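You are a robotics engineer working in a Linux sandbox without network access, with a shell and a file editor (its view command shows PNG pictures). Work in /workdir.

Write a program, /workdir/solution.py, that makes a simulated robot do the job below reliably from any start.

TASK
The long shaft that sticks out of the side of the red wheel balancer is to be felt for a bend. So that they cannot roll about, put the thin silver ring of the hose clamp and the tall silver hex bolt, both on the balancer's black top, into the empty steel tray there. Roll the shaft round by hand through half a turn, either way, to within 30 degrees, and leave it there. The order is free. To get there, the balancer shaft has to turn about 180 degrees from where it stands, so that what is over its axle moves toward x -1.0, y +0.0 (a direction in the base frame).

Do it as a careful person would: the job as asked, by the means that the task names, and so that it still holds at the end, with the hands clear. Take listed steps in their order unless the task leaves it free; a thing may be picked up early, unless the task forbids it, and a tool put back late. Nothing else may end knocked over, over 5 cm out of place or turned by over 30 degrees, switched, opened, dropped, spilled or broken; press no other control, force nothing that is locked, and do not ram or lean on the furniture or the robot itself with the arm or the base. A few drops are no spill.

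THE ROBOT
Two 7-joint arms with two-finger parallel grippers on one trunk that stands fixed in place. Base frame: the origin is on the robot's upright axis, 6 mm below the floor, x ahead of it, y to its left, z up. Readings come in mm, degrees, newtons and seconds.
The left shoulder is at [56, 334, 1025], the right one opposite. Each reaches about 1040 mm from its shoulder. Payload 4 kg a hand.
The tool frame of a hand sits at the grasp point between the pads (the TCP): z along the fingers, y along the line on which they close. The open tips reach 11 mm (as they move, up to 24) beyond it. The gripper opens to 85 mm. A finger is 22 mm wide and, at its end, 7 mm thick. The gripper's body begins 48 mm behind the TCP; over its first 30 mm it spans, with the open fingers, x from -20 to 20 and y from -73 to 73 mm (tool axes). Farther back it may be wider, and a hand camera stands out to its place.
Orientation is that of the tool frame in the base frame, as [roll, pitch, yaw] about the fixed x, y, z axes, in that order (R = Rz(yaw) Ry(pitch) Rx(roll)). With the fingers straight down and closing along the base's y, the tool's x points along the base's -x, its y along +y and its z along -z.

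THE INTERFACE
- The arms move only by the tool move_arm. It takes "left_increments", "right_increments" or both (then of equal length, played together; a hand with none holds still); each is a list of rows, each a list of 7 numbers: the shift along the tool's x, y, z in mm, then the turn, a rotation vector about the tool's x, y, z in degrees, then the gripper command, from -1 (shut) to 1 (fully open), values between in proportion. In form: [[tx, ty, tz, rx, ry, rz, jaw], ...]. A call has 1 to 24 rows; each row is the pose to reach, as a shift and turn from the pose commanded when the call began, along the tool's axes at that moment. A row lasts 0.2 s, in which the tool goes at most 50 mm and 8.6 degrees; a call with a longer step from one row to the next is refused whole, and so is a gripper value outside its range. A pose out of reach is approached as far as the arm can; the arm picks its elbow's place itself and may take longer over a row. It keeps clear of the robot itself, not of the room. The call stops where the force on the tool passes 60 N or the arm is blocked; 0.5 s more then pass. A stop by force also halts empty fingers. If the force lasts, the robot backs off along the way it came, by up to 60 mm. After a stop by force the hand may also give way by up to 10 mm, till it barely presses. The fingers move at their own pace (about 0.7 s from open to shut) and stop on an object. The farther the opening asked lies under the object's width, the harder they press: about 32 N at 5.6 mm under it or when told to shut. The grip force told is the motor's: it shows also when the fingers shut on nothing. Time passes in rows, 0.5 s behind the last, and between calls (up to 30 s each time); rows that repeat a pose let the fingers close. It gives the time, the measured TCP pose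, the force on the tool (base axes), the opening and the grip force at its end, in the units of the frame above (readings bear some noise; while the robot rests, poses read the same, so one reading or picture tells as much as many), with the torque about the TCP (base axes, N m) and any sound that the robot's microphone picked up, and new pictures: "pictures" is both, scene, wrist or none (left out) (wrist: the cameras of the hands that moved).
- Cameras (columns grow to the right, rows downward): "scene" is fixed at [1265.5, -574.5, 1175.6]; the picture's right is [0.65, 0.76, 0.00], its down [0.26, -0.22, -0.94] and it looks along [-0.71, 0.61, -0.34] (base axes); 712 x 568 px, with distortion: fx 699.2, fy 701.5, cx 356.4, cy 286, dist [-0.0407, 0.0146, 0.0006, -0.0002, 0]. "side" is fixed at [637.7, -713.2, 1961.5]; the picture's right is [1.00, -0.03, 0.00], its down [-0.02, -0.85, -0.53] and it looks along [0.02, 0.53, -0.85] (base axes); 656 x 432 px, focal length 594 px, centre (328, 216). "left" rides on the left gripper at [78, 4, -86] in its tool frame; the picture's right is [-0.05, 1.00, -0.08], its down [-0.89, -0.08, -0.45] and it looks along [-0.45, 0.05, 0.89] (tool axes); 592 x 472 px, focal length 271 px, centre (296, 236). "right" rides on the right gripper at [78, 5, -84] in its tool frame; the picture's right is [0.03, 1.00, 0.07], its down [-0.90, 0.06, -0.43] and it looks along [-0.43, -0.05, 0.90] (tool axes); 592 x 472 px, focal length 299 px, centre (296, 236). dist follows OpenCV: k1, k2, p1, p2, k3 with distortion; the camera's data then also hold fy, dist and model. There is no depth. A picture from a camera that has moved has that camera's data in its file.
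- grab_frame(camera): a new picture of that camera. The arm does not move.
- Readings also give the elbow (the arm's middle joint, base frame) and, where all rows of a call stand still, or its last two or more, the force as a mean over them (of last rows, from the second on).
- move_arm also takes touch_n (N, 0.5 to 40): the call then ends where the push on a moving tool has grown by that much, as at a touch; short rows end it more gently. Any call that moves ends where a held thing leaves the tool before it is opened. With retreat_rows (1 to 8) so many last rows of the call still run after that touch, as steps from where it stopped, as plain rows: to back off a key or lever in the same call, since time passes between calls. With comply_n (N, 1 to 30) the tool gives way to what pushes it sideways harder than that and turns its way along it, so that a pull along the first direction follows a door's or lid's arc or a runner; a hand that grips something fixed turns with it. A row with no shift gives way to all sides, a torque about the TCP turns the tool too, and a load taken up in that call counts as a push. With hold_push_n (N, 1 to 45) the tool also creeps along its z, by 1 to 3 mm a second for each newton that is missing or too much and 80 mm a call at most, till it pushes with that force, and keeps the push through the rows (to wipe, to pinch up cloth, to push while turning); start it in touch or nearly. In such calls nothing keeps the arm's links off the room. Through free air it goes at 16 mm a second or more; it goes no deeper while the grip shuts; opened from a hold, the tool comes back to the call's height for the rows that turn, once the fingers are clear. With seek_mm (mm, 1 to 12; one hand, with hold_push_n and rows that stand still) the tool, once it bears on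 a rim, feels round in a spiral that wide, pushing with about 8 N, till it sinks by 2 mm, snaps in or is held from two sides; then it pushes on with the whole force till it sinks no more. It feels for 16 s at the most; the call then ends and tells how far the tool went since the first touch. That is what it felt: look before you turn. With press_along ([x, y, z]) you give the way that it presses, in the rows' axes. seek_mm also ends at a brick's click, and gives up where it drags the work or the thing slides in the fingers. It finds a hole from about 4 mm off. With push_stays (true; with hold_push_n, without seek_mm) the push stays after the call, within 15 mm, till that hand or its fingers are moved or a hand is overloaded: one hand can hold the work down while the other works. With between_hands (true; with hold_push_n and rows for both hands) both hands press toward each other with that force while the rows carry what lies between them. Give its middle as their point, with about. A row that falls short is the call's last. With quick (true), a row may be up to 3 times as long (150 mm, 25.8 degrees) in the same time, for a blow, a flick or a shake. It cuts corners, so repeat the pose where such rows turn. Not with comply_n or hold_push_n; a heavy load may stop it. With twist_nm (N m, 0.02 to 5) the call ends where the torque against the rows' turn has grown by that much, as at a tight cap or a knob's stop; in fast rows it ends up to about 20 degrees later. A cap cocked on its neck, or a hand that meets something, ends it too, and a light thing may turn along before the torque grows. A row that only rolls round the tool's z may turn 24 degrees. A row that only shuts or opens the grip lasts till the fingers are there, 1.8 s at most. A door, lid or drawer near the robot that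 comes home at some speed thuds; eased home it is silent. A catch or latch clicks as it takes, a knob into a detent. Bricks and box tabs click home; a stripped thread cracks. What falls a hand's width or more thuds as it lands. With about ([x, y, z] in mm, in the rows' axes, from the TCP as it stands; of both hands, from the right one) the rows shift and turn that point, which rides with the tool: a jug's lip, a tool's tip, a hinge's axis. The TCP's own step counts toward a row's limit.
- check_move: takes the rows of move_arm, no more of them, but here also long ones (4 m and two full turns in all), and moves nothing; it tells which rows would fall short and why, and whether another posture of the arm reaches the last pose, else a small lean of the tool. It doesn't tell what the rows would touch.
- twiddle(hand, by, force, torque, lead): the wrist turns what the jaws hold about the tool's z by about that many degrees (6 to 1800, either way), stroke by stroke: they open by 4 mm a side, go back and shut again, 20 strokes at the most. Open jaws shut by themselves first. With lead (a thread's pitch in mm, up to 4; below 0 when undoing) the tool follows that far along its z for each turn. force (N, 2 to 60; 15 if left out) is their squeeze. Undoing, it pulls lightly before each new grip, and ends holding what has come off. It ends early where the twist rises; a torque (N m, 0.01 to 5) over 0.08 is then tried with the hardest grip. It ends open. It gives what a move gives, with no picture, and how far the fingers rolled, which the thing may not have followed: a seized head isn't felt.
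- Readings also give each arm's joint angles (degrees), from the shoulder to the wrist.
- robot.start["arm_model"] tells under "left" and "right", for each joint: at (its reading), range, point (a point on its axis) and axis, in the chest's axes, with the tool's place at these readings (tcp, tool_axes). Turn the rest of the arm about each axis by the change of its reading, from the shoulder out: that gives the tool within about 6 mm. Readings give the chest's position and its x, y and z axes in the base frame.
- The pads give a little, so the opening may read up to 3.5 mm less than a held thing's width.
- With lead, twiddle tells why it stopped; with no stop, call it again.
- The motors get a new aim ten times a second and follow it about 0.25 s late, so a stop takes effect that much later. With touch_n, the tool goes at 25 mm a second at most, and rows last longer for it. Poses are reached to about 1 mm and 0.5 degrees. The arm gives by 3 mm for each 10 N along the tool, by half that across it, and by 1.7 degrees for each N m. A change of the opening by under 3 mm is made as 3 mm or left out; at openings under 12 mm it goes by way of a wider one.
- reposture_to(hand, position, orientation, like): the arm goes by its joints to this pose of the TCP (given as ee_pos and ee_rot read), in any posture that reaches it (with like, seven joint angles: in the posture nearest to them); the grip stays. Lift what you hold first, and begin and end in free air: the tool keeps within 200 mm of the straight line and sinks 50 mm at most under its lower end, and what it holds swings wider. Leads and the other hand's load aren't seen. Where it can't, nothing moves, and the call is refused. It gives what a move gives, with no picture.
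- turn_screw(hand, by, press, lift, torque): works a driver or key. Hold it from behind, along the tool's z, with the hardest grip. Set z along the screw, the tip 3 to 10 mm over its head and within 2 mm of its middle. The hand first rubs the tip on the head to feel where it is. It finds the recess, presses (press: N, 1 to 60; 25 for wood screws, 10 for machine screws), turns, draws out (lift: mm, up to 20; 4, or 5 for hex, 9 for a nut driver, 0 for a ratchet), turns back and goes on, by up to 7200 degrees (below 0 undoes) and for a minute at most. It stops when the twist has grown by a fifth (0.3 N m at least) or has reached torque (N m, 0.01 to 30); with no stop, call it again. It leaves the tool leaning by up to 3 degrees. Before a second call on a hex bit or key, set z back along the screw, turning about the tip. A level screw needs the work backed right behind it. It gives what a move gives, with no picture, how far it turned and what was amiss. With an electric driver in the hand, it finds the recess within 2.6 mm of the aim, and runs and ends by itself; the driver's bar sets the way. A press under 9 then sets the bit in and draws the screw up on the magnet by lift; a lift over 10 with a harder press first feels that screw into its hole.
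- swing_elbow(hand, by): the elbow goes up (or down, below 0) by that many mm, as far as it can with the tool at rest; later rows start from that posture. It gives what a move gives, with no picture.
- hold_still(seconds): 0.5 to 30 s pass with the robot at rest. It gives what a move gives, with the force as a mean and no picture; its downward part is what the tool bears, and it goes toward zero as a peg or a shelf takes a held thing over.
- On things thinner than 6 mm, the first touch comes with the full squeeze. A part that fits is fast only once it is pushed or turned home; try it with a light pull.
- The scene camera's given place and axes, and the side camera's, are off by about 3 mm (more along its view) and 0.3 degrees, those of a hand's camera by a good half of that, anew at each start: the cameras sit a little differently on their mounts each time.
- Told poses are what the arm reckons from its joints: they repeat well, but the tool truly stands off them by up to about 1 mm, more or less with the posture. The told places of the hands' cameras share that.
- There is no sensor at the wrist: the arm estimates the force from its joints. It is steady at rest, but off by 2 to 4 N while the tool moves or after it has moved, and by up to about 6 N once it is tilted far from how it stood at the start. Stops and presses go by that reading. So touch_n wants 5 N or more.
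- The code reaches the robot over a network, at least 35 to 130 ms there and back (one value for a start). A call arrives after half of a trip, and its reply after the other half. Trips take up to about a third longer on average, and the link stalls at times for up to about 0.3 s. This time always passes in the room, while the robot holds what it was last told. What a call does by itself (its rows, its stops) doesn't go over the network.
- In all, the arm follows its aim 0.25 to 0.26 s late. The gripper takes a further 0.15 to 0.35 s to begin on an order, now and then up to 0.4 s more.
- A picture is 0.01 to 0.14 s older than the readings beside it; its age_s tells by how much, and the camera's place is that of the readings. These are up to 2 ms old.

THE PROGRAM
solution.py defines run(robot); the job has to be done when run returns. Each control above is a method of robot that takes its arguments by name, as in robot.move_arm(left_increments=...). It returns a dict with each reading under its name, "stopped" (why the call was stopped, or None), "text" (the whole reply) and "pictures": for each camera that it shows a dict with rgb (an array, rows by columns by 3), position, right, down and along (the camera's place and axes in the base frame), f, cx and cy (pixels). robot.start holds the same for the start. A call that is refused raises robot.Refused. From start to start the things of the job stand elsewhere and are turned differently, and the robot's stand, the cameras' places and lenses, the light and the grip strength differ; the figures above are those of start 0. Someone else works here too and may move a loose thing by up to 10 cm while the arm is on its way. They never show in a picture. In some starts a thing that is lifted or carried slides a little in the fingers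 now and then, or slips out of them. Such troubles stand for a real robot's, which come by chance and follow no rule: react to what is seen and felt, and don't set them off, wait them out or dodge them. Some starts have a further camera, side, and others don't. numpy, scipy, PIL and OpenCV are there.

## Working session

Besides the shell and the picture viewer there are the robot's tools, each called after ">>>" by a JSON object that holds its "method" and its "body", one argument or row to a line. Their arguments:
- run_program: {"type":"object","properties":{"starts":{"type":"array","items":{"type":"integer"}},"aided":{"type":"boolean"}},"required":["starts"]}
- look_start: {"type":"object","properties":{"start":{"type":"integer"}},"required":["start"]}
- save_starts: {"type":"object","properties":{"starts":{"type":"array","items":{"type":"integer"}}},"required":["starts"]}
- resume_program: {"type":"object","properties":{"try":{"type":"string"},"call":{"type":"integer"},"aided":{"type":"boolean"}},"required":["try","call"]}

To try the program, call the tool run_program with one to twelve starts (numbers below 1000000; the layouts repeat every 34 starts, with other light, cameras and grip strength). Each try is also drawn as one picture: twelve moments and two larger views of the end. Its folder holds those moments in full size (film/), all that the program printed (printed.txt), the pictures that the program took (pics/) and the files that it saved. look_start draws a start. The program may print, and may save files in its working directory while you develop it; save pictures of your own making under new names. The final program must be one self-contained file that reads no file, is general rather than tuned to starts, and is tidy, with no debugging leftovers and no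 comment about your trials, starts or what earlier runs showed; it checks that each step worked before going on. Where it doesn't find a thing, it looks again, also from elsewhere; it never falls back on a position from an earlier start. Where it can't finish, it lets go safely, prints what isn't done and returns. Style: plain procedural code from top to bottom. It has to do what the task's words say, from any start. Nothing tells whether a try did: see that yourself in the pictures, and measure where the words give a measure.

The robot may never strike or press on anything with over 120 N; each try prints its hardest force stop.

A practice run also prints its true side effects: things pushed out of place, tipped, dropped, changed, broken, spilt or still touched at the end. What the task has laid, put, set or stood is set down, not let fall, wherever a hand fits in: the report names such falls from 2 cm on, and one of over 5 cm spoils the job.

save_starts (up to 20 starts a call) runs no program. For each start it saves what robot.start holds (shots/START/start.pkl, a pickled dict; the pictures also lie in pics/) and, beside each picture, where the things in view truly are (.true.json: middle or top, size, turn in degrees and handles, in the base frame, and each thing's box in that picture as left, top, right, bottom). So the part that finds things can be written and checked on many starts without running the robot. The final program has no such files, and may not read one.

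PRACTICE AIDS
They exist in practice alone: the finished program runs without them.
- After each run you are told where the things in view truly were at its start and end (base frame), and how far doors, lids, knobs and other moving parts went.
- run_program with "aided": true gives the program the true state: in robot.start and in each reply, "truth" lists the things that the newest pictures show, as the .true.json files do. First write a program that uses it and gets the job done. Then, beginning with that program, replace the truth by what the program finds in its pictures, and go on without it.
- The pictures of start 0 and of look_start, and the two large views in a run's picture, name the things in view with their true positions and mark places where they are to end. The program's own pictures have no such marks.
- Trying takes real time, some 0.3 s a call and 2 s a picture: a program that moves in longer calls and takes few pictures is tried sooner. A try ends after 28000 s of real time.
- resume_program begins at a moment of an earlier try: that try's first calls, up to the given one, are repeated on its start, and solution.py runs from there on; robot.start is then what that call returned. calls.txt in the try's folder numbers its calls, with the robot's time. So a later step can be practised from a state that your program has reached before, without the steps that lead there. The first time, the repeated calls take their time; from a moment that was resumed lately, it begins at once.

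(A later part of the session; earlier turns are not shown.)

```bash
cd /workdir; mkdir -p dev; cat > dev/common.py <<'E'
import pickle,json,glob,os,numpy as np
def load(i):
    s=pickle.load(open(f'/workdir/shots/{i}/start.pkl','rb'))
    th=[]
    for f in glob.glob(f'/workdir/shots/{i}/pics/*.true.json'):
        for x in json.load(open(f))['things']:
            if not any(y['name']==x['name'] and y['centre']==x['centre'] for y in th): th.append(x)
    return s,th
def get(th,n): return [x for x in th if n in x['name']][0]
def tframe(th):
    sh=get(th,'shaft'); a=np.array(sh['axis']); a/=np.linalg.norm(a)
    Y=-a; X=np.cross(Y,[0,0,1]); R=np.c_[X,Y,[0,0,1]]
    o=np.array(sh['pivot']); o[2]+=87
    return o,R
def starts(): return sorted(int(x) for x in os.listdir('/workdir/shots'))
E
cd dev; python3 -c "
from common import *
for i in starts():
    s,th=load(i); o,R=tframe(th); yaw=np.degrees(np.arctan2(R[1,0],R[0,0]))
    L=lambda p:((np.array(p)-o)@R).round().astype(int).tolist()
    c,t,b=get(th,'clamp'),get(th,'tray'),get(th,'bolt')
    print(i,o.astype(int).tolist(),round(yaw),'C',L(c['centre'])[:2],'T',L(t['centre'])[:2],round((t['yaw']-yaw)%180),'B',L(b['centre']),'cam',L(s['pictures']['scene']['position']),'side' in s['pictures'], c['tilt'],b['tilt'])
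names={}
for i in starts():
    s,th=load(i); o,R=tframe(th)
    for x in th: names.setdefault(x['name'],[]).append((np.array(x['centre'])-o)@R)
for n,v in names.items(): print(n,len(v),np.min(v,0).round(),np.max(v,0).round())
"
```

```text
0 [662, -273, 767] -2 C [196, 424] T [-27, 406] 102 B [231, 284, 29] cam [612, -283, 409] True 0 0
1 [634, -298, 757] -3 C [-5, 641] T [32, 446] 2 B [283, 449, 29] cam [678, -198, 491] True 0 0
2 [214, -826, 764] -39 C [45, 567] T [3, 377] 77 B [311, 522, 29] cam [-647, -174, 413] True 0 0
3 [702, -380, 765] 6 C [12, 669] T [15, 432] 8 B [279, 371, 29] cam [204, -474, 477] True 0 0
4 [667, -242, 753] 3 C [184, 457] T [-12, 418] 107 B [257, 430, 29] cam [639, -256, 299] True 0 0
5 [664, -288, 757] -2 C [182, 410] T [-32, 353] 92 B [281, 415, 29] cam [438, -837, 494] True 0 0
6 [672, -266, 754] -3 C [8, 595] T [-24, 403] 79 B [170, 456, 29] cam [352, -768, 551] True 0 0
7 [679, -82, 757] 2 C [40, 736] T [-14, 412] 96 B [181, 465, 29] cam [163, -540, 350] True 0 0
8 [703, -319, 759] 1 C [41, 709] T [-39, 388] 73 B [203, 414, 29] cam [-302, -464, 357] True 0 0
9 [665, -383, 763] -7 C [31, 629] T [-20, 449] 100 B [196, 498, 29] cam [410, -472, 307] True 0 0
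10 [742, -380, 761] 2 C [7, 666] T [4, 425] 168 B [183, 409, 29] cam [-536, -355, 314] True 0 0
11 [625, -342, 755] -5 C [171, 484] T [-19, 412] 103 B [236, 414, 29] cam [644, -282, 365] True 0 0
12 [621, -352, 763] -5 C [123, 450] T [-12, 425] 103 B [301, 451, 29] cam [571, -299, 467] True 0 0
13 [636, 302, 767] 47 C [39, 616] T [-18, 424] 91 B [162, 461, 29] cam [544, -617, 603] True 0 0
14 [665, -290, 769] -4 C [18, 671] T [24, 395] 109 B [170, 417, 29] cam [523, -716, 554] True 0 0
15 [671, -174, 760] 4 C [3, 555] T [-25, 383] 94 B [249, 278, 29] cam [816, -551, 412] True 0 0
16 [742, -311, 762] 6 C [28, 596] T [-11, 448] 3 B [262, 387, 29] cam [438, -1137, 710] True 0 0
17 [654, -268, 766] -3 C [154, 484] T [-8, 421] 109 B [264, 391, 29] cam [581, -324, 340] True 0 0
18 [649, -377, 755] -5 C [-12, 725] T [-24, 448] 105 B [247, 507, 29] cam [241, -476, 436] True 0 0
19 [640, -376, 771] -3 C [-3, 727] T [-11, 438] 76 B [181, 501, 29] cam [68, -465, 480] True 0 0
20 [675, -282, 754] 1 C [105, 513] T [-45, 407] 92 B [204, 362, 28] cam [241, -457, 373] True 0 0
21 [700, -203, 760] 5 C [5, 703] T [-16, 412] 71 B [201, 406, 28] cam [94, -538, 292] True 0 0
22 [651, -194, 759] 3 C [26, 714] T [-4, 415] 108 B [232, 266, 29] cam [48, -553, 317] True 0 0
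23 [656, -290, 755] -4 C [166, 454] T [26, 370] 106 B [265, 498, 29] cam [460, -1195, 755] True 0 0
24 [560, -143, 766] -6 C [148, 451] T [0, 446] 93 B [320, 446, 28] cam [249, -580, 426] True 0 0
25 [665, -227, 769] -3 C [-113, 440] T [27, 390] 104 B [254, 273, 29] cam [588, -249, 322] True 0 0
26 [674, -282, 758] 2 C [-12, 704] T [-7, 421] 91 B [300, 486, 29] cam [624, -714, 515] True 0 0
27 [713, -252, 765] 6 C [43, 706] T [-18, 388] 104 B [296, 483, 29] cam [-13, -495, 496] True 0 0
28 [685, -383, 768] 0 C [28, 621] T [-20, 447] 94 B [301, 401, 29] cam [250, -479, 411] True 0 0
29 [728, -356, 755] 6 C [-86, 746] T [32, 387] 100 B [144, 501, 29] cam [440, -341, 302] True 0 0
30 [652, -326, 769] -5 C [7, 737] T [-14, 440] 75 B [220, 393, 29] cam [-54, -537, 346] True 0 0
31 [673, -203, 758] 5 C [4, 575] T [-4, 399] 108 B [180, 414, 29] cam [-88, -173, 1239] True 0 0
32 [695, -226, 764] 3 C [33, 641] T [9, 380] 110 B [129, 454, 29] cam [329, -755, 530] True 0 0
33 [605, 327, 761] 49 C [224, 439] T [-34, 362] 102 B [274, 524, 29] cam [766, -623, 593] True 0 0
34 [662, -273, 767] -2 C [196, 424] T [-27, 406] 102 B [231, 284, 29] cam [616, -222, 316] True 0 0
35 [634, -298, 757] -3 C [-5, 641] T [32, 446] 2 B [283, 450, 29] cam [661, -309, 283] True 0 0
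36 [214, -826, 764] -39 C [45, 567] T [3, 377] 77 B [311, 522, 29] cam [345, -177, 850] True 0 0
37 [702, -380, 765] 6 C [12, 669] T [15, 432] 8 B [279, 371, 29] cam [128, -528, 350] True 0 0
38 [667, -242, 753] 3 C [184, 457] T [-12, 418] 107 B [257, 430, 29] cam [527, -318, 434] True 0 0
47 [636, 302, 767] 47 C [39, 616] T [-18, 424] 91 B [162, 461, 29] cam [537, -751, 414] True 0 0
hose clamp 40 [-113.  410.    5.] [224. 746.   7.]
parts tray 40 [-45. 353.  16.] [ 32. 449.  19.]
M12 x 50 hex bolt 40 [129. 266.  28.] [320. 524.  29.]
balancer shaft 40 [ -1. -11. -87.] [  1. -10. -86.]
wheel weight 131 [-116.  256.    6.] [356. 758.   7.]
pin punch 12 [ 70. 248.   5.] [184. 361.   6.]
balancer calibrate button 2 [365. 620. 257.] [365. 620. 257.]
balancer spin button 3 [365. 539. 257.] [365. 540. 257.]
```

```bash
cd /workdir/dev; cat >> common.py <<'E'
import cv2
def project(p,P):
    d=np.asarray(P,float)-p['position']
    z=d@p['along']; x=d@p['right']/z; y=d@p['down']/z
    if p.get('dist') is not None:
        k1,k2,p1,p2,k3=p['dist']; r2=x*x+y*y; g=1+k1*r2+k2*r2*r2+k3*r2**3
        x,y=x*g+2*p1*x*y+p2*(r2+2*x*x), y*g+p1*(r2+2*y*y)+2*p2*x*y
    return np.stack([p['cx']+p['f']*x,p['cy']+p.get('fy',p['f'])*y],-1),z
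def ortho(p,o,R,xr,yr,z,res,off=-0.5):
    X,Y=np.meshgrid(np.arange(xr[0],xr[1],res),np.arange(yr[1],yr[0],-res))
    P=np.stack([X,Y,X*0+z],-1)@R.T+o
    uv,zz=project(p,P); uv=(uv+off).astype(np.float32); uv[zz<=0]=-100
    return cv2.remap(p['rgb'],uv[...,0],uv[...,1],cv2.INTER_LINEAR)
def save(n,im): cv2.imwrite(n,np.ascontiguousarray(np.clip(im,0,255).astype(np.uint8)[...,::-1]) if im.ndim==3 else np.clip(im,0,255).astype(np.uint8))
E
python3 -c "
from common import *
A=[];B=[]
for i in starts():
    s,th=load(i); o,R=tframe(th); p=s['pictures']['side']
    if p['along'][2]<-0.9: A.append(ortho(p,o,R,(-250,550),(-100,900),0,1.0))
s,th=load(1); o,R=tframe(th)
b=ortho(s['pictures']['side'],o,R,(-250,550),(-100,900),0,1.0)
a=np.median(A,0)
im=np.hstack([255*(a/255)**0.6,255*(b/255)**.6]).astype(np.uint8)
for x in range(-200,550,100): cv2.line(im,(x+250,0),(x+250,15),(0,255,0)); cv2.putText(im,str(x),(x+250,30),0,.4,(0,255,0))
for y in range(0,900,100): cv2.line(im,(0,900-y),(15,900-y),(0,255,0)); cv2.putText(im,str(y),(20,900-y),0,.4,(0,255,0))
save('/tmp/a.png',im)
"; python3 -c "import torch" ; python3 -c "import sklearn"; pip list 2>/dev/null; which gcc cc g++; free -g
```

```text
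               total        used        free      shared  buff/cache   available
Mem:               3           0           3           0           0           3
Swap:              0           0           0Traceback (most recent call last):
  File "<string>", line 1, in <module>
    import torch
ModuleNotFoundError: No module named 'torch'
Traceback (most recent call last):
  File "<string>", line 1, in <module>
    import sklearn
ModuleNotFoundError: No module named 'sklearn'
which: no gcc in (/usr/local/sbin:/usr/local/bin:/usr/sbin:/usr/bin:/sbin:/bin)
which: no cc in (/usr/local/sbin:/usr/local/bin:/usr/sbin:/usr/bin:/sbin:/bin)
which: no g++ in (/usr/local/sbin:/usr/local/bin:/usr/sbin:/usr/bin:/sbin:/bin)
```

View /tmp/a.png

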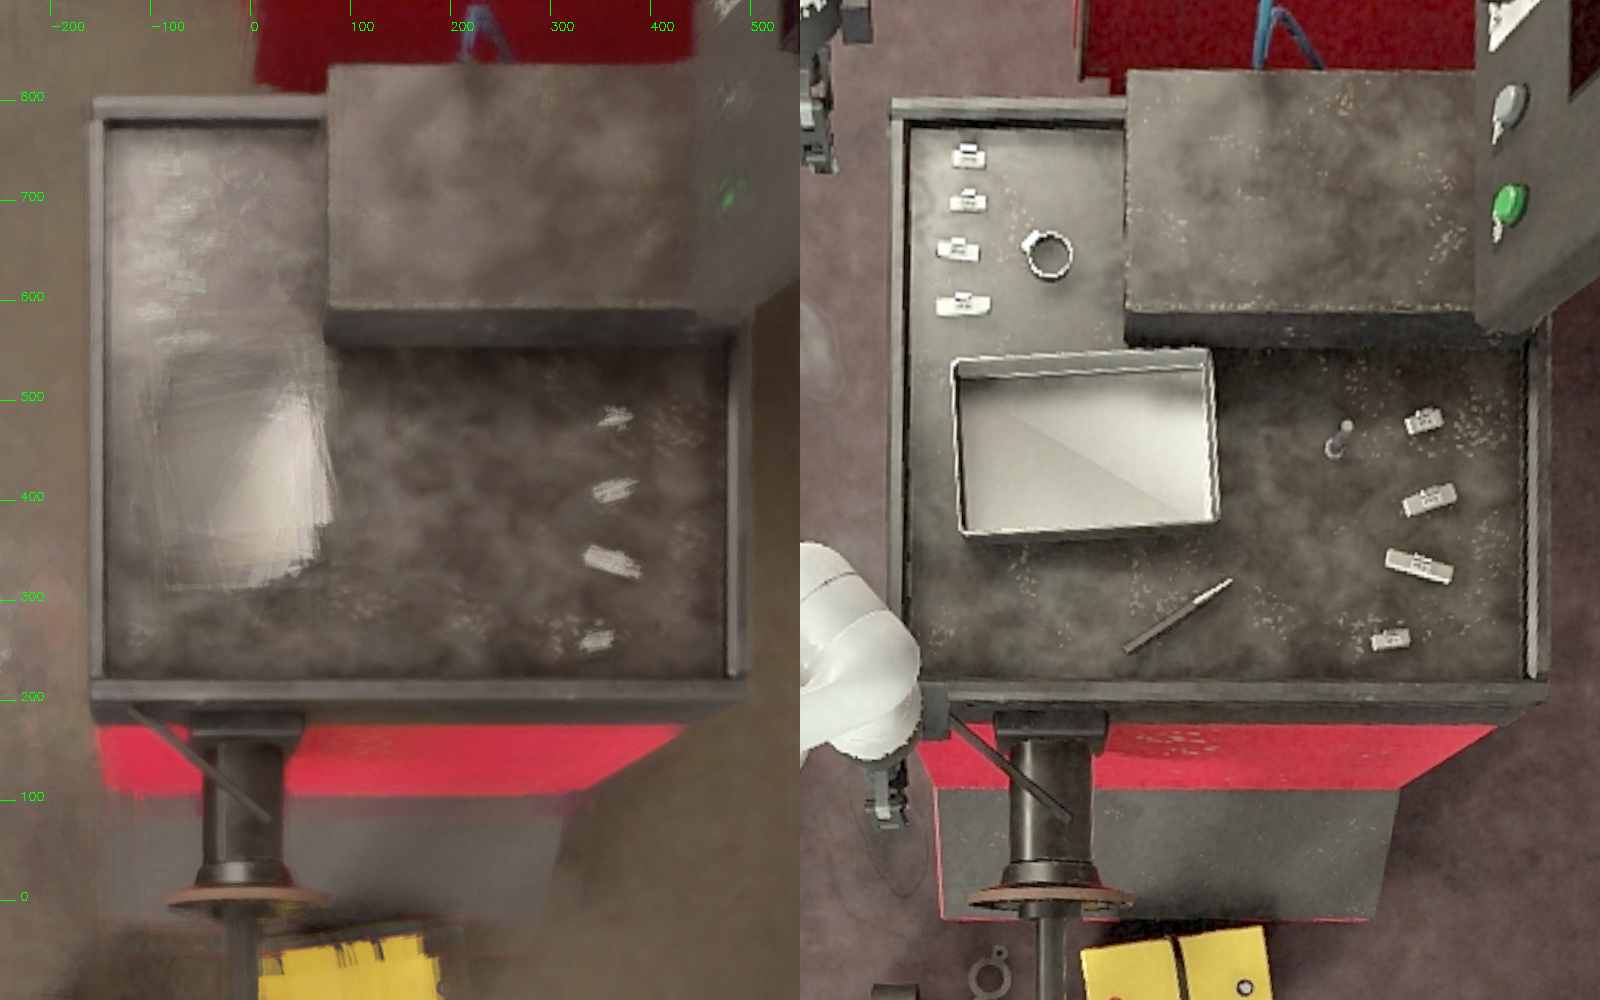

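```bash
cd /workdir/dev; cat > overlay.py <<'E'
from common import *
import sys
def box(x0,x1,y0,y1,z0,z1):
    c=np.array([[x,y,z] for x in (x0,x1) for y in (y0,y1) for z in (z0,z1)],float)
    return hexa(c)
def hexa(c): return [(c[i],c[j]) for i in range(8) for j in range(i) if bin(i^j).count('1')==1]
def circ(y,r):
    t=np.linspace(0,2*np.pi,33); P=np.c_[r*np.cos(t),t*0+y,-87+r*np.sin(t)]
    return list(zip(P[:-1],P[1:]))
def draw(p,o,R,segs,S=1.4,g=0.7):
    im=cv2.resize((255*(p['rgb']/255)**g).astype(np.uint8),None,fx=S,fy=S,interpolation=cv2.INTER_CUBIC)
    for a,b in segs:
        P=np.linspace(a,b,max(2,int(np.linalg.norm(np.array(a)-b)/12)))@R.T+o
        uv,z=project(p,P)
        for q,zz in zip(uv,z):
            if zz>50 and abs(q).max()<3000: cv2.circle(im,tuple(((q*S-.5)*16).astype(int)),10,(0,255,0),-1,cv2.LINE_AA,4)
    return im
if __name__=='__main__':
    segs=box(-160,490,190,790,-70,20)+box(-142,472,208,772,0,0)+box(75,465,555,780,0,70)+circ(0,85)+circ(-300,18)
    out=[]
    for i,c in ((2,'scene'),(8,'scene'),(16,'scene'),(36,'scene')):
        s,th=load(i); o,R=tframe(th); out.append(draw(s['pictures'][c],o,R,segs))
    save('/tmp/a.png',np.vstack([np.hstack(out[:2]),np.hstack(out[2:])]))
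E
python3 overlay.py
```

```text
(no output)
```

View /tmp/a.png

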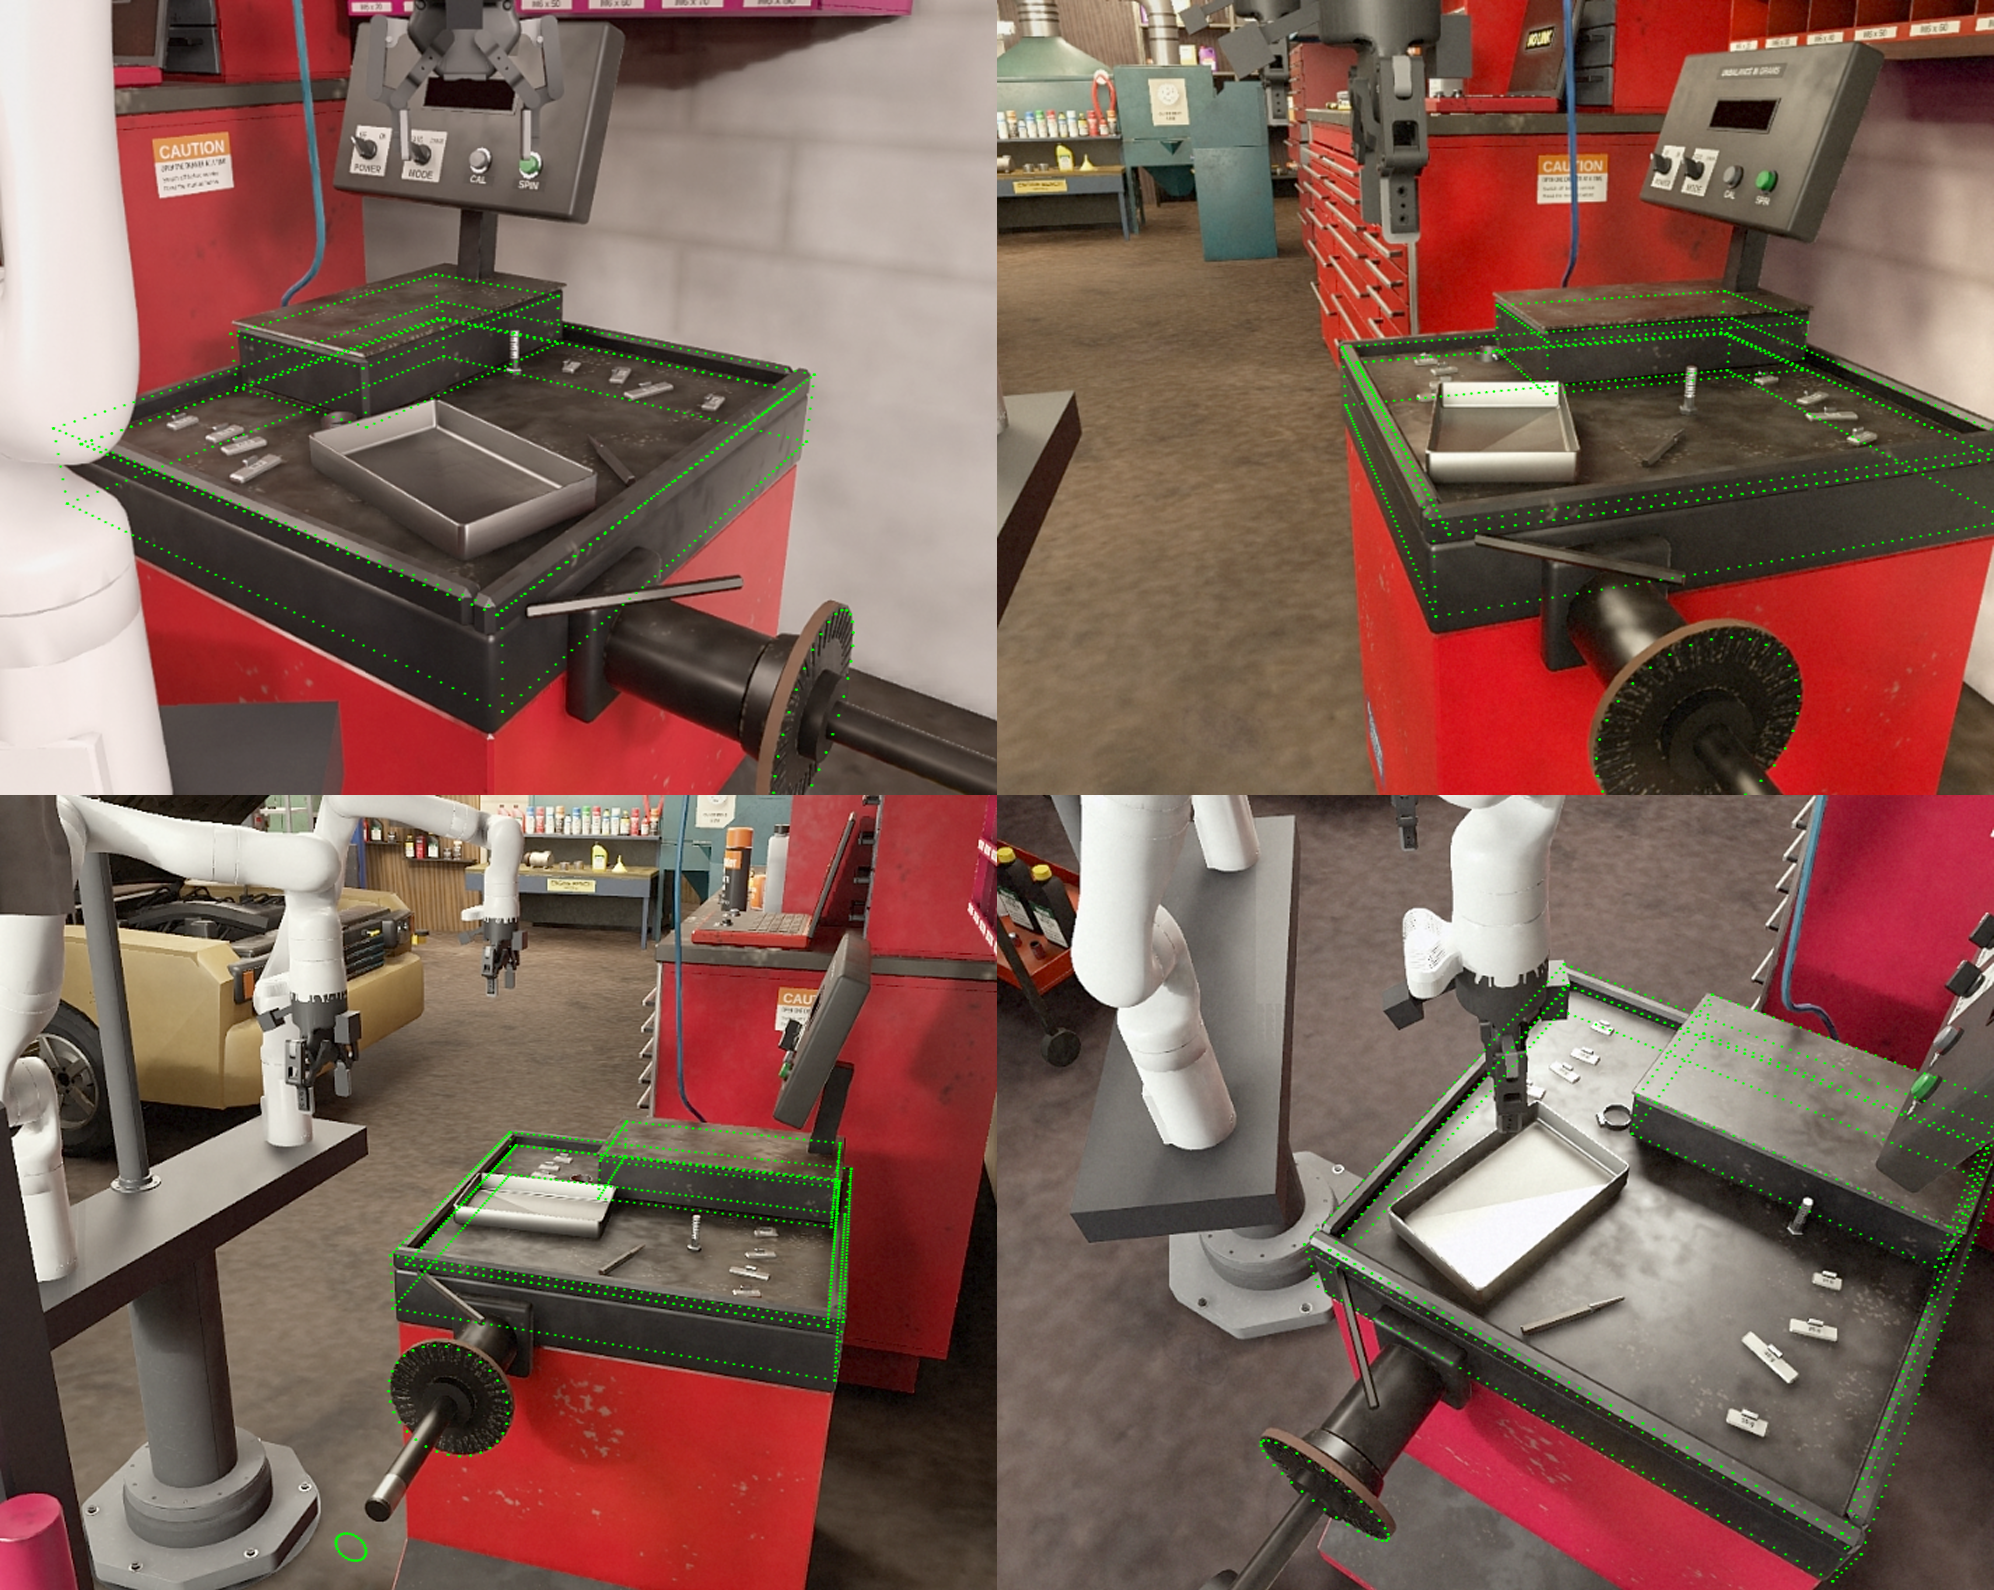

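```bash
cd /workdir/dev; cat >> common.py <<'E'
from scipy.optimize import least_squares
def tri(obs,x0=(100,400,0)):
    r=least_squares(lambda X:np.concatenate([project(p,R@X+o)[0]-np.array(uv) for p,o,R,uv in obs]),x0)
    return r.x.round(1),np.abs(r.fun).max().round(1)
E
python3 -c "
from common import *
V={}
for i,off in ((2,(0,0)),(8,(997,0)),(16,(0,795)),(36,(997,795))):
    s,th=load(i); V[i]=(s['pictures']['scene'],*tframe(th),np.array(off))
def T(n,**k): print(n,*tri([(*V[int(i[1:])][:3],(np.array(uv)-V[int(i[1:])][3])/1.4) for i,uv in k.items()]))
T('disp bl',s2=(333,186),s8=(1640,201))
T('disp br',s2=(573,217),s8=(1791,233),s16=(777,1117),s36=(1876,1168))
T('disp tr',s2=(605,22),s8=(1855,42),s16=(846,980))
T('disp back tr',s2=(626,30),s8=(1884,52))
T('disp back br',s2=(589,220),s8=(1815,240))
T('power',s2=(360,143),s8=(1655,157))
T('red',s2=(491,735),s8=(1437,632),s16=(400,1322))
T('red far',s2=(797,462),s16=(835,1391))
T('lever tip',s2=(741,582),s8=(1684,577),s16=(483,1320),s36=(1374,1405))
T('lever root',s2=(528,610),s8=(1476,541),s16=(430,1281))
T('box',s2=(365,355),s8=(1547,331),s36=(1633,1093))
T('box2',s2=(233,322),s8=(1494,293),s36=(1707,994))
"
python3 -c "
from PIL import Image
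M=Image.new('RGB',(1776,944))
for k,(i,c) in enumerate(((2,'right'),(2,'left'),(13,'right'),(13,'left'),(33,'right'),(24,'right'))):
    M.paste(Image.open(f'/workdir/shots/{i}/pics/000_{c}.png'),(k%3*592,k//3*472))
M.save('/tmp/a.png')"
```

```text
disp bl [346.5 868.4 209.2] 0.4
disp br [358.2 463.4 206.4] 3.2
disp tr [434.5 477.  426.3] 5.1
disp back tr [452.4 454.7 419.3] 0.6
disp back br [391.1 462.3 198.9] 1.2
power [330.8 793.2 278.6] 1.8
red [-156.3  204.8  -99.5] 2.1
red far [492.1 201.4 -98. ] 2.0
lever tip [20.  80.6 -1.8] 2.8
lever root [-112.   203.7  -11.1] 5.3
box [ 70.7 544.6  86.6] 2.3
box2 [ 68.9 763.6  88.1] 3.4
```

View /tmp/a.png

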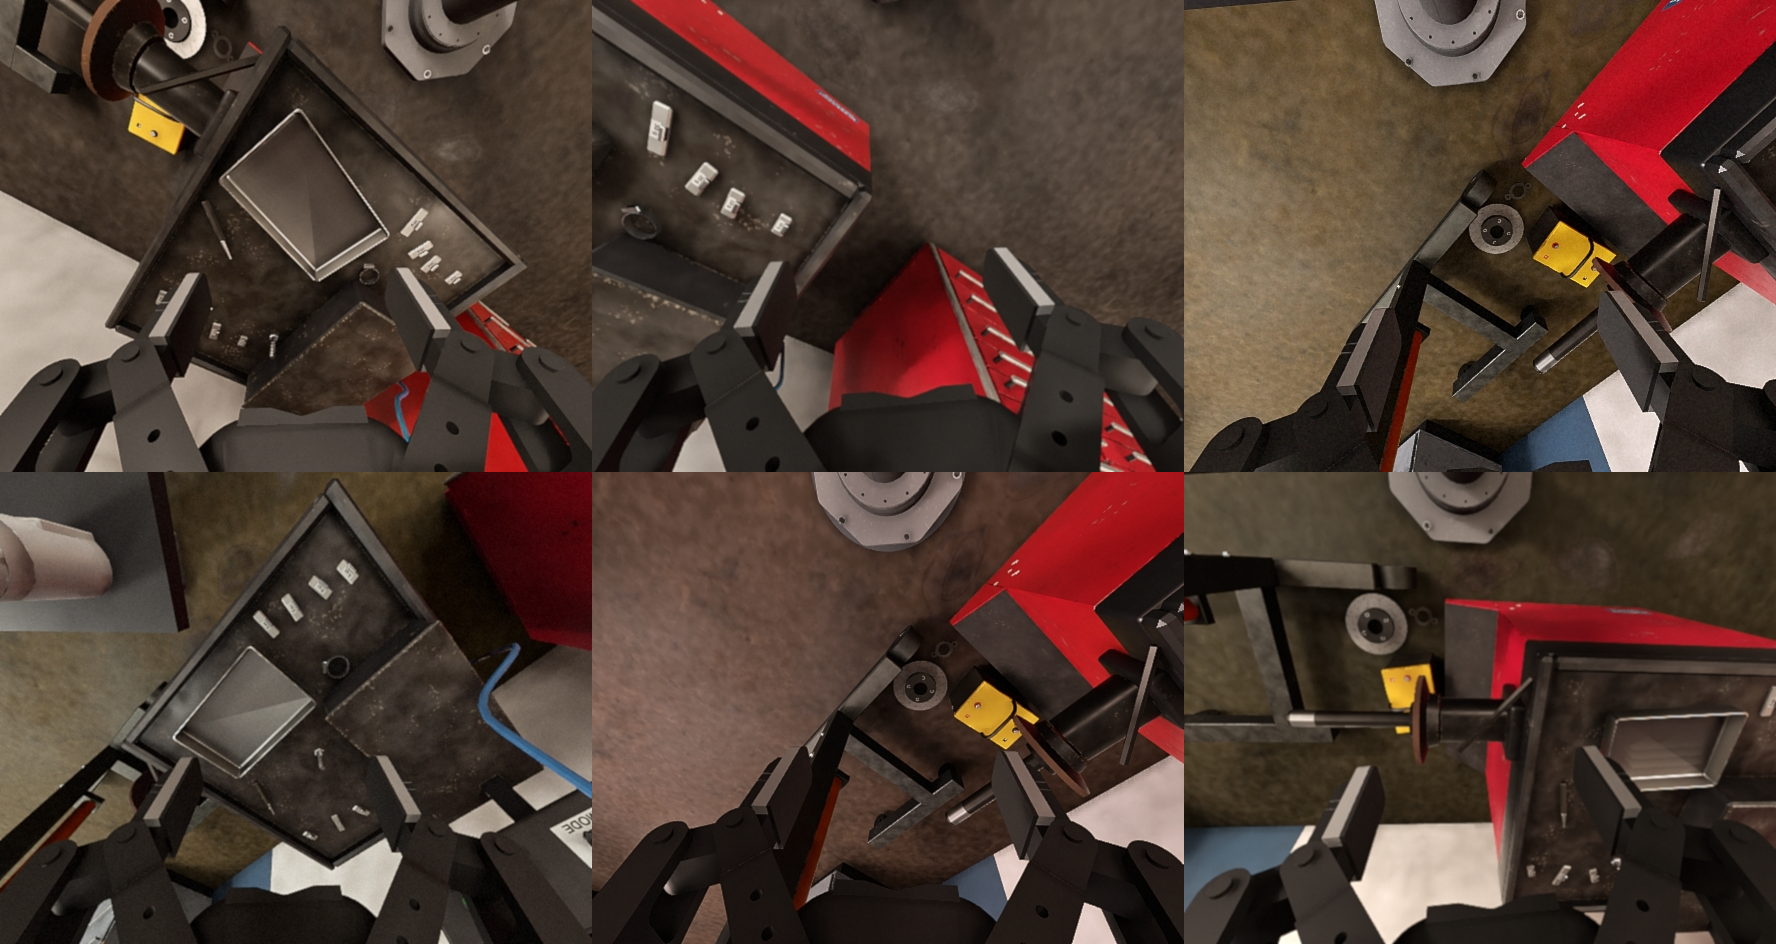

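```bash
cd /workdir
cat > solution.py <<'E'
import pickle
import numpy as np
from scipy.spatial.transform import Rotation as Rot
S={}
SH={'left':np.array([56,334,1025.]),'right':np.array([56,-334,1025.])}
def pose(h):
    r=S['r']; return np.array(r[h+'_ee_pos']),Rot.from_euler('xyz',r[h+'_ee_rot'],degrees=True).as_matrix()
def rz(a): return Rot.from_euler('z',a,degrees=True).as_matrix()
def tool(head,tilt,roll=0):
    return rz(head)@Rot.from_euler('y',-tilt,degrees=True).as_matrix()@np.diag([1.,-1,-1])@rz(roll)
def swing(a,b):
    c=np.cross(a,b); n=np.linalg.norm(c)
    return c/max(n,1e-9)*np.arctan2(n,a@b)
def wrap(a): return (a+180)%360-180
def bearing(h,p,R):
    x=Rot.from_rotvec(swing(R[:,2],np.array([0,0,-1.]))).apply(R[:,0]); w=p-310*R[:,2]-SH[h]
    return wrap(np.degrees(np.arctan2(x[1],x[0])-np.arctan2(w[1],w[0])))
def move(robot,h,p,R,jaw=1,pic=None):
    p0,R0=pose(h); sw=swing(R0[:,2],R[:,2])
    M=(Rot.from_rotvec(sw).as_matrix()@R0).T@R; tw=np.degrees(np.arctan2(M[1,0],M[0,0]))
    guess=-bearing(h,p,R)-S['r'][h+'_joint angles'][6]; tw=guess+wrap(tw-guess)
    n=int(max(np.linalg.norm(p-p0)/40,np.hypot(np.degrees(np.linalg.norm(sw)),tw)/7))+1
    path=[(p0+(p-p0)*t,Rot.from_rotvec(sw*t).as_matrix()@R0@rz(tw*t)) for t in np.arange(1,n+1)/n]
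    path+=[path[-1]]
    for k in range(0,len(path),24):
        p0,R0=pose(h)
        rows=[[*(R0.T@(q-p0)),*Rot.from_matrix(R0.T@Q).as_rotvec(degrees=True),jaw] for q,Q in path[k:k+24]]
        S['r']=robot.move_arm(**{h+'_increments':np.round(rows,3).tolist()})
    q,Q=pose(h); r=S['r']
    print(h,pic,r['time_s'],'err',np.round(q-p,1),round(np.degrees(Rot.from_matrix(Q.T@R).magnitude()),1),r['stopped'],r[h+'_joint angles'],r[h+'_elbow'],r[h+'_wrist_force'])
    if pic:
        g=robot.grab_frame(camera=h)
        if not S['v']: print(g.keys(),g['text'],r['text'])
        S['v'].append((pic,h,g['pictures'][h],pose(h),g.get('truth')))
def run(robot):
    S['r']=robot.start; S['v']=[]
    th=robot.start['truth']; th=th['things'] if isinstance(th,dict) else th
    get=lambda n:[x for x in th if n in x['name']][0]
    a=np.array(get('shaft')['axis']); a/=np.linalg.norm(a); B=np.c_[np.cross(-a,[0,0,1]),-a,[0,0,1]]; o=np.array(get('shaft')['pivot'])+[0,0,87]
    W=lambda *x:B@np.array(x,float)+o
    near=lambda p:min(SH,key=lambda h:np.linalg.norm(SH[h]-p))
    az=lambda h,p:np.degrees(np.arctan2(*(p-SH[h])[1::-1]))
    yaw=np.degrees(np.arctan2(B[1,0],B[0,0]))
    def cam(h,c,head,tilt,name,roll=0):
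        R=tool(head,tilt,roll); move(robot,h,c-R@[78,0,-85],R,pic=name)
    try:
        h=near(W(150,450,0))
        for k,(x,y,z,t) in enumerate(((0,650,300,25),(0,380,330,30),(170,450,280,35),(170,300,280,35))):
            cam(h,W(x,y,z),az(h,W(x,y,z)),t,f'top{k}')
        b=np.array(get('bolt')['centre']); R=tool(az(h,b),52)
        move(robot,h,b-R[:,2]*130+[0,0,30],R,pic='bolt0'); move(robot,h,b-R[:,2]*70+[0,0,30],R,pic='bolt1')
        move(robot,h,b-R[:,2]*200+[0,0,30],R)
        c=np.array(get('clamp')['centre']); R=tool(az(h,c),30)
        move(robot,h,c-R[:,2]*150+[0,0,20],R,pic='ring0'); move(robot,h,c-R[:,2]*100+[0,0,30]+R[:,1]*30,R,pic='ring1')
        t=np.array(get('tray')['centre']); R=tool(az(h,t),20)
        move(robot,h,t-R[:,2]*150+[0,0,20],R,pic='tray0')
        p=np.array(robot.start[h+'_ee_pos']); move(robot,h,p,tool(az(h,p),0))
        h=near(W(0,-150,0))
        for k,(x,y,z,t) in enumerate(((-100,-60,280,35),(-20,-120,150,25))):
            cam(h,W(x,y,z),yaw,t,f'shaft{k}')
        cam(h,W(-100,-50,350),yaw-70,75,'hoist0')
        cam(h,W(-250,-50,350),yaw-70,75,'hoist1')
    finally:
        pickle.dump((robot.start,S['v']),open('views.pkl','wb'))
E
```

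```text
(no output)
```

>>> {"method": "run_program", "body": {
  "starts": [0,2,13],
  "aided": true
}}

```text
start 0: the program crashed; ended at 30 s after 23 calls; force stops 0; side effects: none; picture: runs/003_start0/film.png
truly, at the start (base frame, mm): hose clamp middle [871.0, 145.0, 774.0], turned 178.0 degrees; parts tray middle [647.0, 134.0, 785.0], turned 100.0 degrees; M12 x 50 hex bolt middle [901.0, 4.0, 796.0], turned 136.0 degrees; balancer shaft middle [662.0, -283.0, 681.0], turned to -0.0 degrees (shut 0.0, open 360.0)
truly, at the end (base frame, mm): hose clamp middle [871.0, 145.0, 774.0], turned 178.0 degrees; parts tray middle [647.0, 134.0, 785.0], turned 100.0 degrees; M12 x 50 hex bolt middle [901.0, 4.0, 796.0], turned 136.0 degrees; balancer shaft middle [662.0, -283.0, 681.0], turned to -0.0 degrees (shut 0.0, open 360.0); pin punch middle [814.0, -29.0, 773.0], turned 11.0 degrees
truly, parts that move: balancer shaft turns from 0 (shut) to 360 (open) degrees: -0 at the start, -0 to -0 on the way, -0 at the end; balancer mode switch turns from 0 (shut) to 90 (open) degrees: 0 at the start, 0 to 0 on the way, 0 at the end; balancer calibrate button slides from 0 (shut) to 4 (open) mm: -0 at the start, -0 to -0 on the way, -0 at the end; balancer spin button slides from 0 (shut) to 4 (open) mm: -0 at the start, -0 to -0 on the way, -0 at the end
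.1, 31.5, 79.9, 140.2]
right_elbow: [243.1, -460.9, 1381.1]
left joints allow a turn about the tool's z of: [230.0, -220.0]
chest position: [-0.0, 0.0, 1025.0]
chest axes: [[1.0, 0.0, 0.0], [0.0, 1.0, 0.0], [0.0, 0.0, 1.0]]
left top1 9.1 err [ 0.3 -0.3 -0.8] 0.3 None [-0.1, 31.2, -31.2, 89.6, 30.4, 35.5, -23.6] [274.9, 336.9, 1386.9] [-3.4, 2.4, -0.2]
left top2 11.1 err [ 0.1  0.2 -0.1] 0.1 None [-0.3, 51.6, -26.2, 62.2, 33.7, 36.8, -20.1] [387.9, 337.8, 1288.1] [-2.9, -1.1, 0.7]
left top3 13.0 err [-0.3 -0.3 -0.1] 0.1 None [11.0, 57.9, -29.7, 49.5, 35.3, 43.7, -17.0] [409.0, 267.9, 1251.1] [-2.7, 1.2, 0.6]
left bolt0 14.9 err [-0.4  0.   1. ] 0.3 None [23.4, 48.7, 4.4, 82.1, 43.9, -4.2, -45.8] [353.0, 209.1, 1302.2] [-5.1, -0.8, 0.8]
left bolt1 16.2 err [ 0.5  0.9 -0.5] 0.5 None [20.5, 57.4, -1.1, 70.1, 45.0, 1.0, -44.2] [394.0, 211.1, 1252.1] [-4.9, -0.1, 2.2]
left None 18.0 err [-0.2 -0.3  0.6] 0.4 None [24.0, 39.3, 5.2, 92.7, 42.1, -5.2, -43.9] [306.0, 226.9, 1350.2] [-2.6, 0.2, 2.1]
left ring0 19.8 err [ 0.3  0.3 -1.1] 0.1 None [0.0, 50.9, -28.5, 63.5, 33.5, 42.0, -19.8] [385.1, 336.1, 1291.9] [-3.0, 1.0, -0.8]
left ring1 21.2 err [ 0.2 -0.6  0.1] 0.1 None [4.8, 56.0, -26.1, 58.2, 34.3, 41.7, -21.9] [406.1, 307.1, 1263.0] [-2.6, 1.1, -0.2]
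left tray0 23.3 err [-0.4  2.2  0.3] 0.3 None [-3.3, 31.0, -32.4, 93.4, 26.3, 41.7, -20.5] [273.1, 349.1, 1387.1] [-2.4, 1.3, 1.7]
left None 27.1 err [ 0.  -0.9  0.2] 0.3 None [-55.9, 6.0, -13.6, 94.5, 1.4, 79.8, -0.7] [79.0, 367.9, 1443.0] [0.9, 1.1, -1.7]
Traceback (most recent call last):
  File "solution.py", line 60, in run
    cam(h,W(x,y,z),yaw,t,f'shaft{k}')
    ~~~^^^^^^^^^^^^^^^^^^^^^^^^^^^^^^
  File "solution.py", line 45, in cam
    R=tool(head,tilt,roll); move(robot,h,c-R@[78,0,-85],R,pic=name)
                            ~~~~^^^^^^^^^^^^^^^^^^^^^^^^^^^^^^^^^^^
  File "solution.py", line 28, in move
    S['r']=robot.move_arm(**{h+'_increments':np.round(rows,3).tolist()})
           ~~~~~~~~~~~~~~^^^^^^^^^^^^^^^^^^^^^^^^^^^^^^^^^^^^^^^^^^^^^^^
Refused: row 1 steps farther than a row can; nothing moved

start 2: the program crashed; ended at 4 s after 2 calls; force stops 0; side effects: none; picture: runs/003_start2/film.png
truly, at the start (base frame, mm): hose clamp middle [605.0, -413.0, 770.0], turned -177.0 degrees; parts tray middle [453.0, -535.0, 782.0], turned 38.0 degrees; M12 x 50 hex bolt middle [784.0, -616.0, 793.0], turned 172.0 degrees; balancer shaft middle [208.0, -834.0, 677.0], turned to -0.0 degrees (shut 0.0, open 360.0); wheel weight middle [623.0, -238.0, 770.0], turned -38.0 degrees; wheel weight middle [588.0, -292.0, 770.0], turned -37.0 degrees; wheel weight middle [554.0, -319.0, 770.0], turned -51.0 degrees; wheel weight middle [496.0, -343.0, 771.0], turned -31.0 degrees; pin punch middle [503.0, -698.0, 770.0], turned 13.0 degrees
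truly, at the end (base frame, mm): hose clamp middle [605.0, -413.0, 770.0], turned -177.0 degrees; parts tray middle [453.0, -535.0, 782.0], turned 38.0 degrees; M12 x 50 hex bolt middle [784.0, -616.0, 793.0], turned 172.0 degrees; balancer shaft middle [208.0, -834.0, 677.0], turned to -0.0 degrees (shut 0.0, open 360.0); wheel weight middle [496.0, -343.0, 771.0], turned -31.0 degrees; wheel weight middle [623.0, -238.0, 770.0], turned -38.0 degrees; wheel weight middle [554.0, -319.0, 770.0], turned -51.0 degrees; wheel weight middle [588.0, -292.0, 770.0], turned -37.0 degrees; pin punch middle [503.0, -698.0, 770.0], turned 13.0 degrees; balancer spin button middle [837.0, -636.0, 1021.0], slid to -0.0 (shut 0.0, open 4.0); balancer calibrate button middle [887.0, -574.0, 1021.0], slid to -0.0 (shut 0.0, open 4.0)
truly, parts that move: balancer shaft turns from 0 (shut) to 360 (open) degrees: -0 at the start, -0 to -0 on the way, -0 at the end; balancer spin button slides from 0 (shut) to 4 (open) mm: -0 at the start, -0 to -0 on the way, -0 at the end; balancer calibrate button slides from 0 (shut) to 4 (open) mm: -0 at the start, -0 to -0 on the way, -0 at the end
Traceback (most recent call last):
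  File "solution.py", line 49, in run
    cam(h,W(x,y,z),az(h,W(x,y,z)),t,f'top{k}')
    ~~~^^^^^^^^^^^^^^^^^^^^^^^^^^^^^^^^^^^^^^^
  File "solution.py", line 45, in cam
    R=tool(head,tilt,roll); move(robot,h,c-R@[78,0,-85],R,pic=name)
                            ~~~~^^^^^^^^^^^^^^^^^^^^^^^^^^^^^^^^^^^
  File "solution.py", line 28, in move
    S['r']=robot.move_arm(**{h+'_increments':np.round(rows,3).tolist()})
           ~~~~~~~~~~~~~~^^^^^^^^^^^^^^^^^^^^^^^^^^^^^^^^^^^^^^^^^^^^^^^
Refused: row 1 steps farther than a row can; nothing moved

start 13: the program crashed; ended at 32 s after 23 calls; force stops 0; side effects: none; picture: runs/003_start13/film.png
truly, at the start (base frame, mm): hose clamp middle [215.0, 753.0, 774.0], turned -90.0 degrees; parts tray middle [316.0, 580.0, 785.0], turned 138.0 degrees; M12 x 50 hex bolt middle [412.0, 736.0, 796.0], turned -119.0 degrees; balancer shaft middle [644.0, 295.0, 680.0], turned to -0.0 degrees (shut 0.0, open 360.0); wheel weight middle [143.0, 629.0, 774.0], turned 44.0 degrees; wheel weight middle [115.0, 674.0, 774.0], turned 37.0 degrees; wheel weight middle [84.0, 719.0, 774.0], turned 54.0 degrees; wheel weight middle [61.0, 761.0, 774.0], turned 50.0 degrees; balancer calibrate button middle [436.0, 993.0, 1024.0], slid to -0.0 (shut 0.0, open 4.0); balancer spin button middle [494.0, 938.0, 1024.0], slid to -0.0 (shut 0.0, open 4.0)
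truly, at the end (base frame, mm): hose clamp middle [215.0, 753.0, 774.0], turned -90.0 degrees; parts tray middle [316.0, 580.0, 785.0], turned 138.0 degrees; M12 x 50 hex bolt middle [412.0, 736.0, 796.0], turned -119.0 degrees; balancer shaft middle [644.0, 295.0, 680.0], turned to -0.0 degrees (shut 0.0, open 360.0); pin punch middle [549.0, 611.0, 773.0], turned 20.0 degrees
truly, parts that move: balancer shaft turns from 0 (shut) to 360 (open) degrees: -0 at the start, -0 to -0 on the way, -0 at the end; balancer calibrate button slides from 0 (shut) to 4 (open) mm: -0 at the start, -0 to -0 on the way, -0 at the end; balancer spin button slides from 0 (shut) to 4 (open) mm: -0 at the start, -0 to -0 on the way, -0 at the end; balancer mode switch turns from 0 (shut) to 90 (open) degrees: -0 at the start, -0 to -0 on the way, -0 at the end
: [175.0, -187.9, 1403.9]
left joints allow a turn about the tool's z of: [170.0, -250.0]
chest position: [-0.1, 0.1, 1024.7]
chest axes: [[1.0, 0.0, 0.0], [0.0, 1.0, 0.0], [0.0, 0.0, 1.0]]
left top1 6.3 err [-0.4 -0.6  0.4] 0.2 None [-38.8, -7.1, 0.1, 134.3, -2.5, 22.6, 4.0] [15.9, 300.8, 1441.8] [-0.2, 0.4, -1.0]
left top2 8.2 err [-0.2  1.  -0.8] 0.1 None [-47.1, 20.0, 2.0, 118.3, -13.6, 6.9, 14.5] [153.9, 439.0, 1420.0] [0.9, -0.2, -0.9]
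left top3 10.0 err [ 0.6 -1.4  0.9] 0.3 None [-30.1, 21.5, 3.2, 115.5, -11.2, 8.1, 11.2] [191.1, 412.1, 1416.0] [1.3, 0.4, -0.1]
left bolt0 12.1 err [34.4 -5.5  5.3] 4.9 None [-60.8, 21.3, -19.4, 144.9, -12.6, -34.4, 14.5] [128.0, 464.3, 1418.1] [2.0, 1.0, -1.1]
left bolt1 13.5 err [ 0.1 -0.3  0.4] 0.1 None [-76.2, 40.4, -36.1, 144.6, -18.0, -55.0, 27.8] [118.1, 594.0, 1348.2] [0.8, -0.6, -0.3]
left None 14.9 err [ 65.4  73.2 -76.5] 0.4 None [-86.0, 46.6, -51.4, 145.0, -26.2, -59.8, 40.7] [72.9, 632.1, 1317.1] [1.9, -0.5, -0.6]
left ring0 17.3 err [0.2 1.  0.2] 0.2 None [-136.4, 25.9, -84.2, 137.1, -101.0, -30.8, 102.7] [-77.0, 445.0, 1406.2] [0.3, -0.7, -0.8]
left ring1 18.6 err [ 0.3 -0.9 -0.2] 0.3 None [-115.6, 31.2, -70.8, 137.0, -85.3, -36.1, 81.9] [-41.0, 517.9, 1387.9] [0.0, -0.9, 1.4]
left tray0 20.5 err [-1.4  0.3  0.3] 0.1 None [-125.5, 31.2, -108.0, 134.8, -125.9, -48.5, 121.4] [-75.1, 495.0, 1388.1] [-0.8, 1.1, 0.1]
left None 22.6 err [0.5 0.7 0.1] 0.4 None [-128.2, 35.1, -101.4, 85.1, -145.4, -100.7, 140.6] [-97.0, 507.9, 1373.0] [1.2, -0.5, -0.4]
Traceback (most recent call last):
  File "solution.py", line 60, in run
    cam(h,W(x,y,z),yaw,t,f'shaft{k}')
    ~~~^^^^^^^^^^^^^^^^^^^^^^^^^^^^^^
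  File "solution.py", line 45, in cam
    R=tool(head,tilt,roll); move(robot,h,c-R@[78,0,-85],R,pic=name)
                            ~~~~^^^^^^^^^^^^^^^^^^^^^^^^^^^^^^^^^^^
  File "solution.py", line 28, in move
    S['r']=robot.move_arm(**{h+'_increments':np.round(rows,3).tolist()})
           ~~~~~~~~~~~~~~^^^^^^^^^^^^^^^^^^^^^^^^^^^^^^^^^^^^^^^^^^^^^^^
Refused: row 1 steps farther than a row can; nothing moved
```

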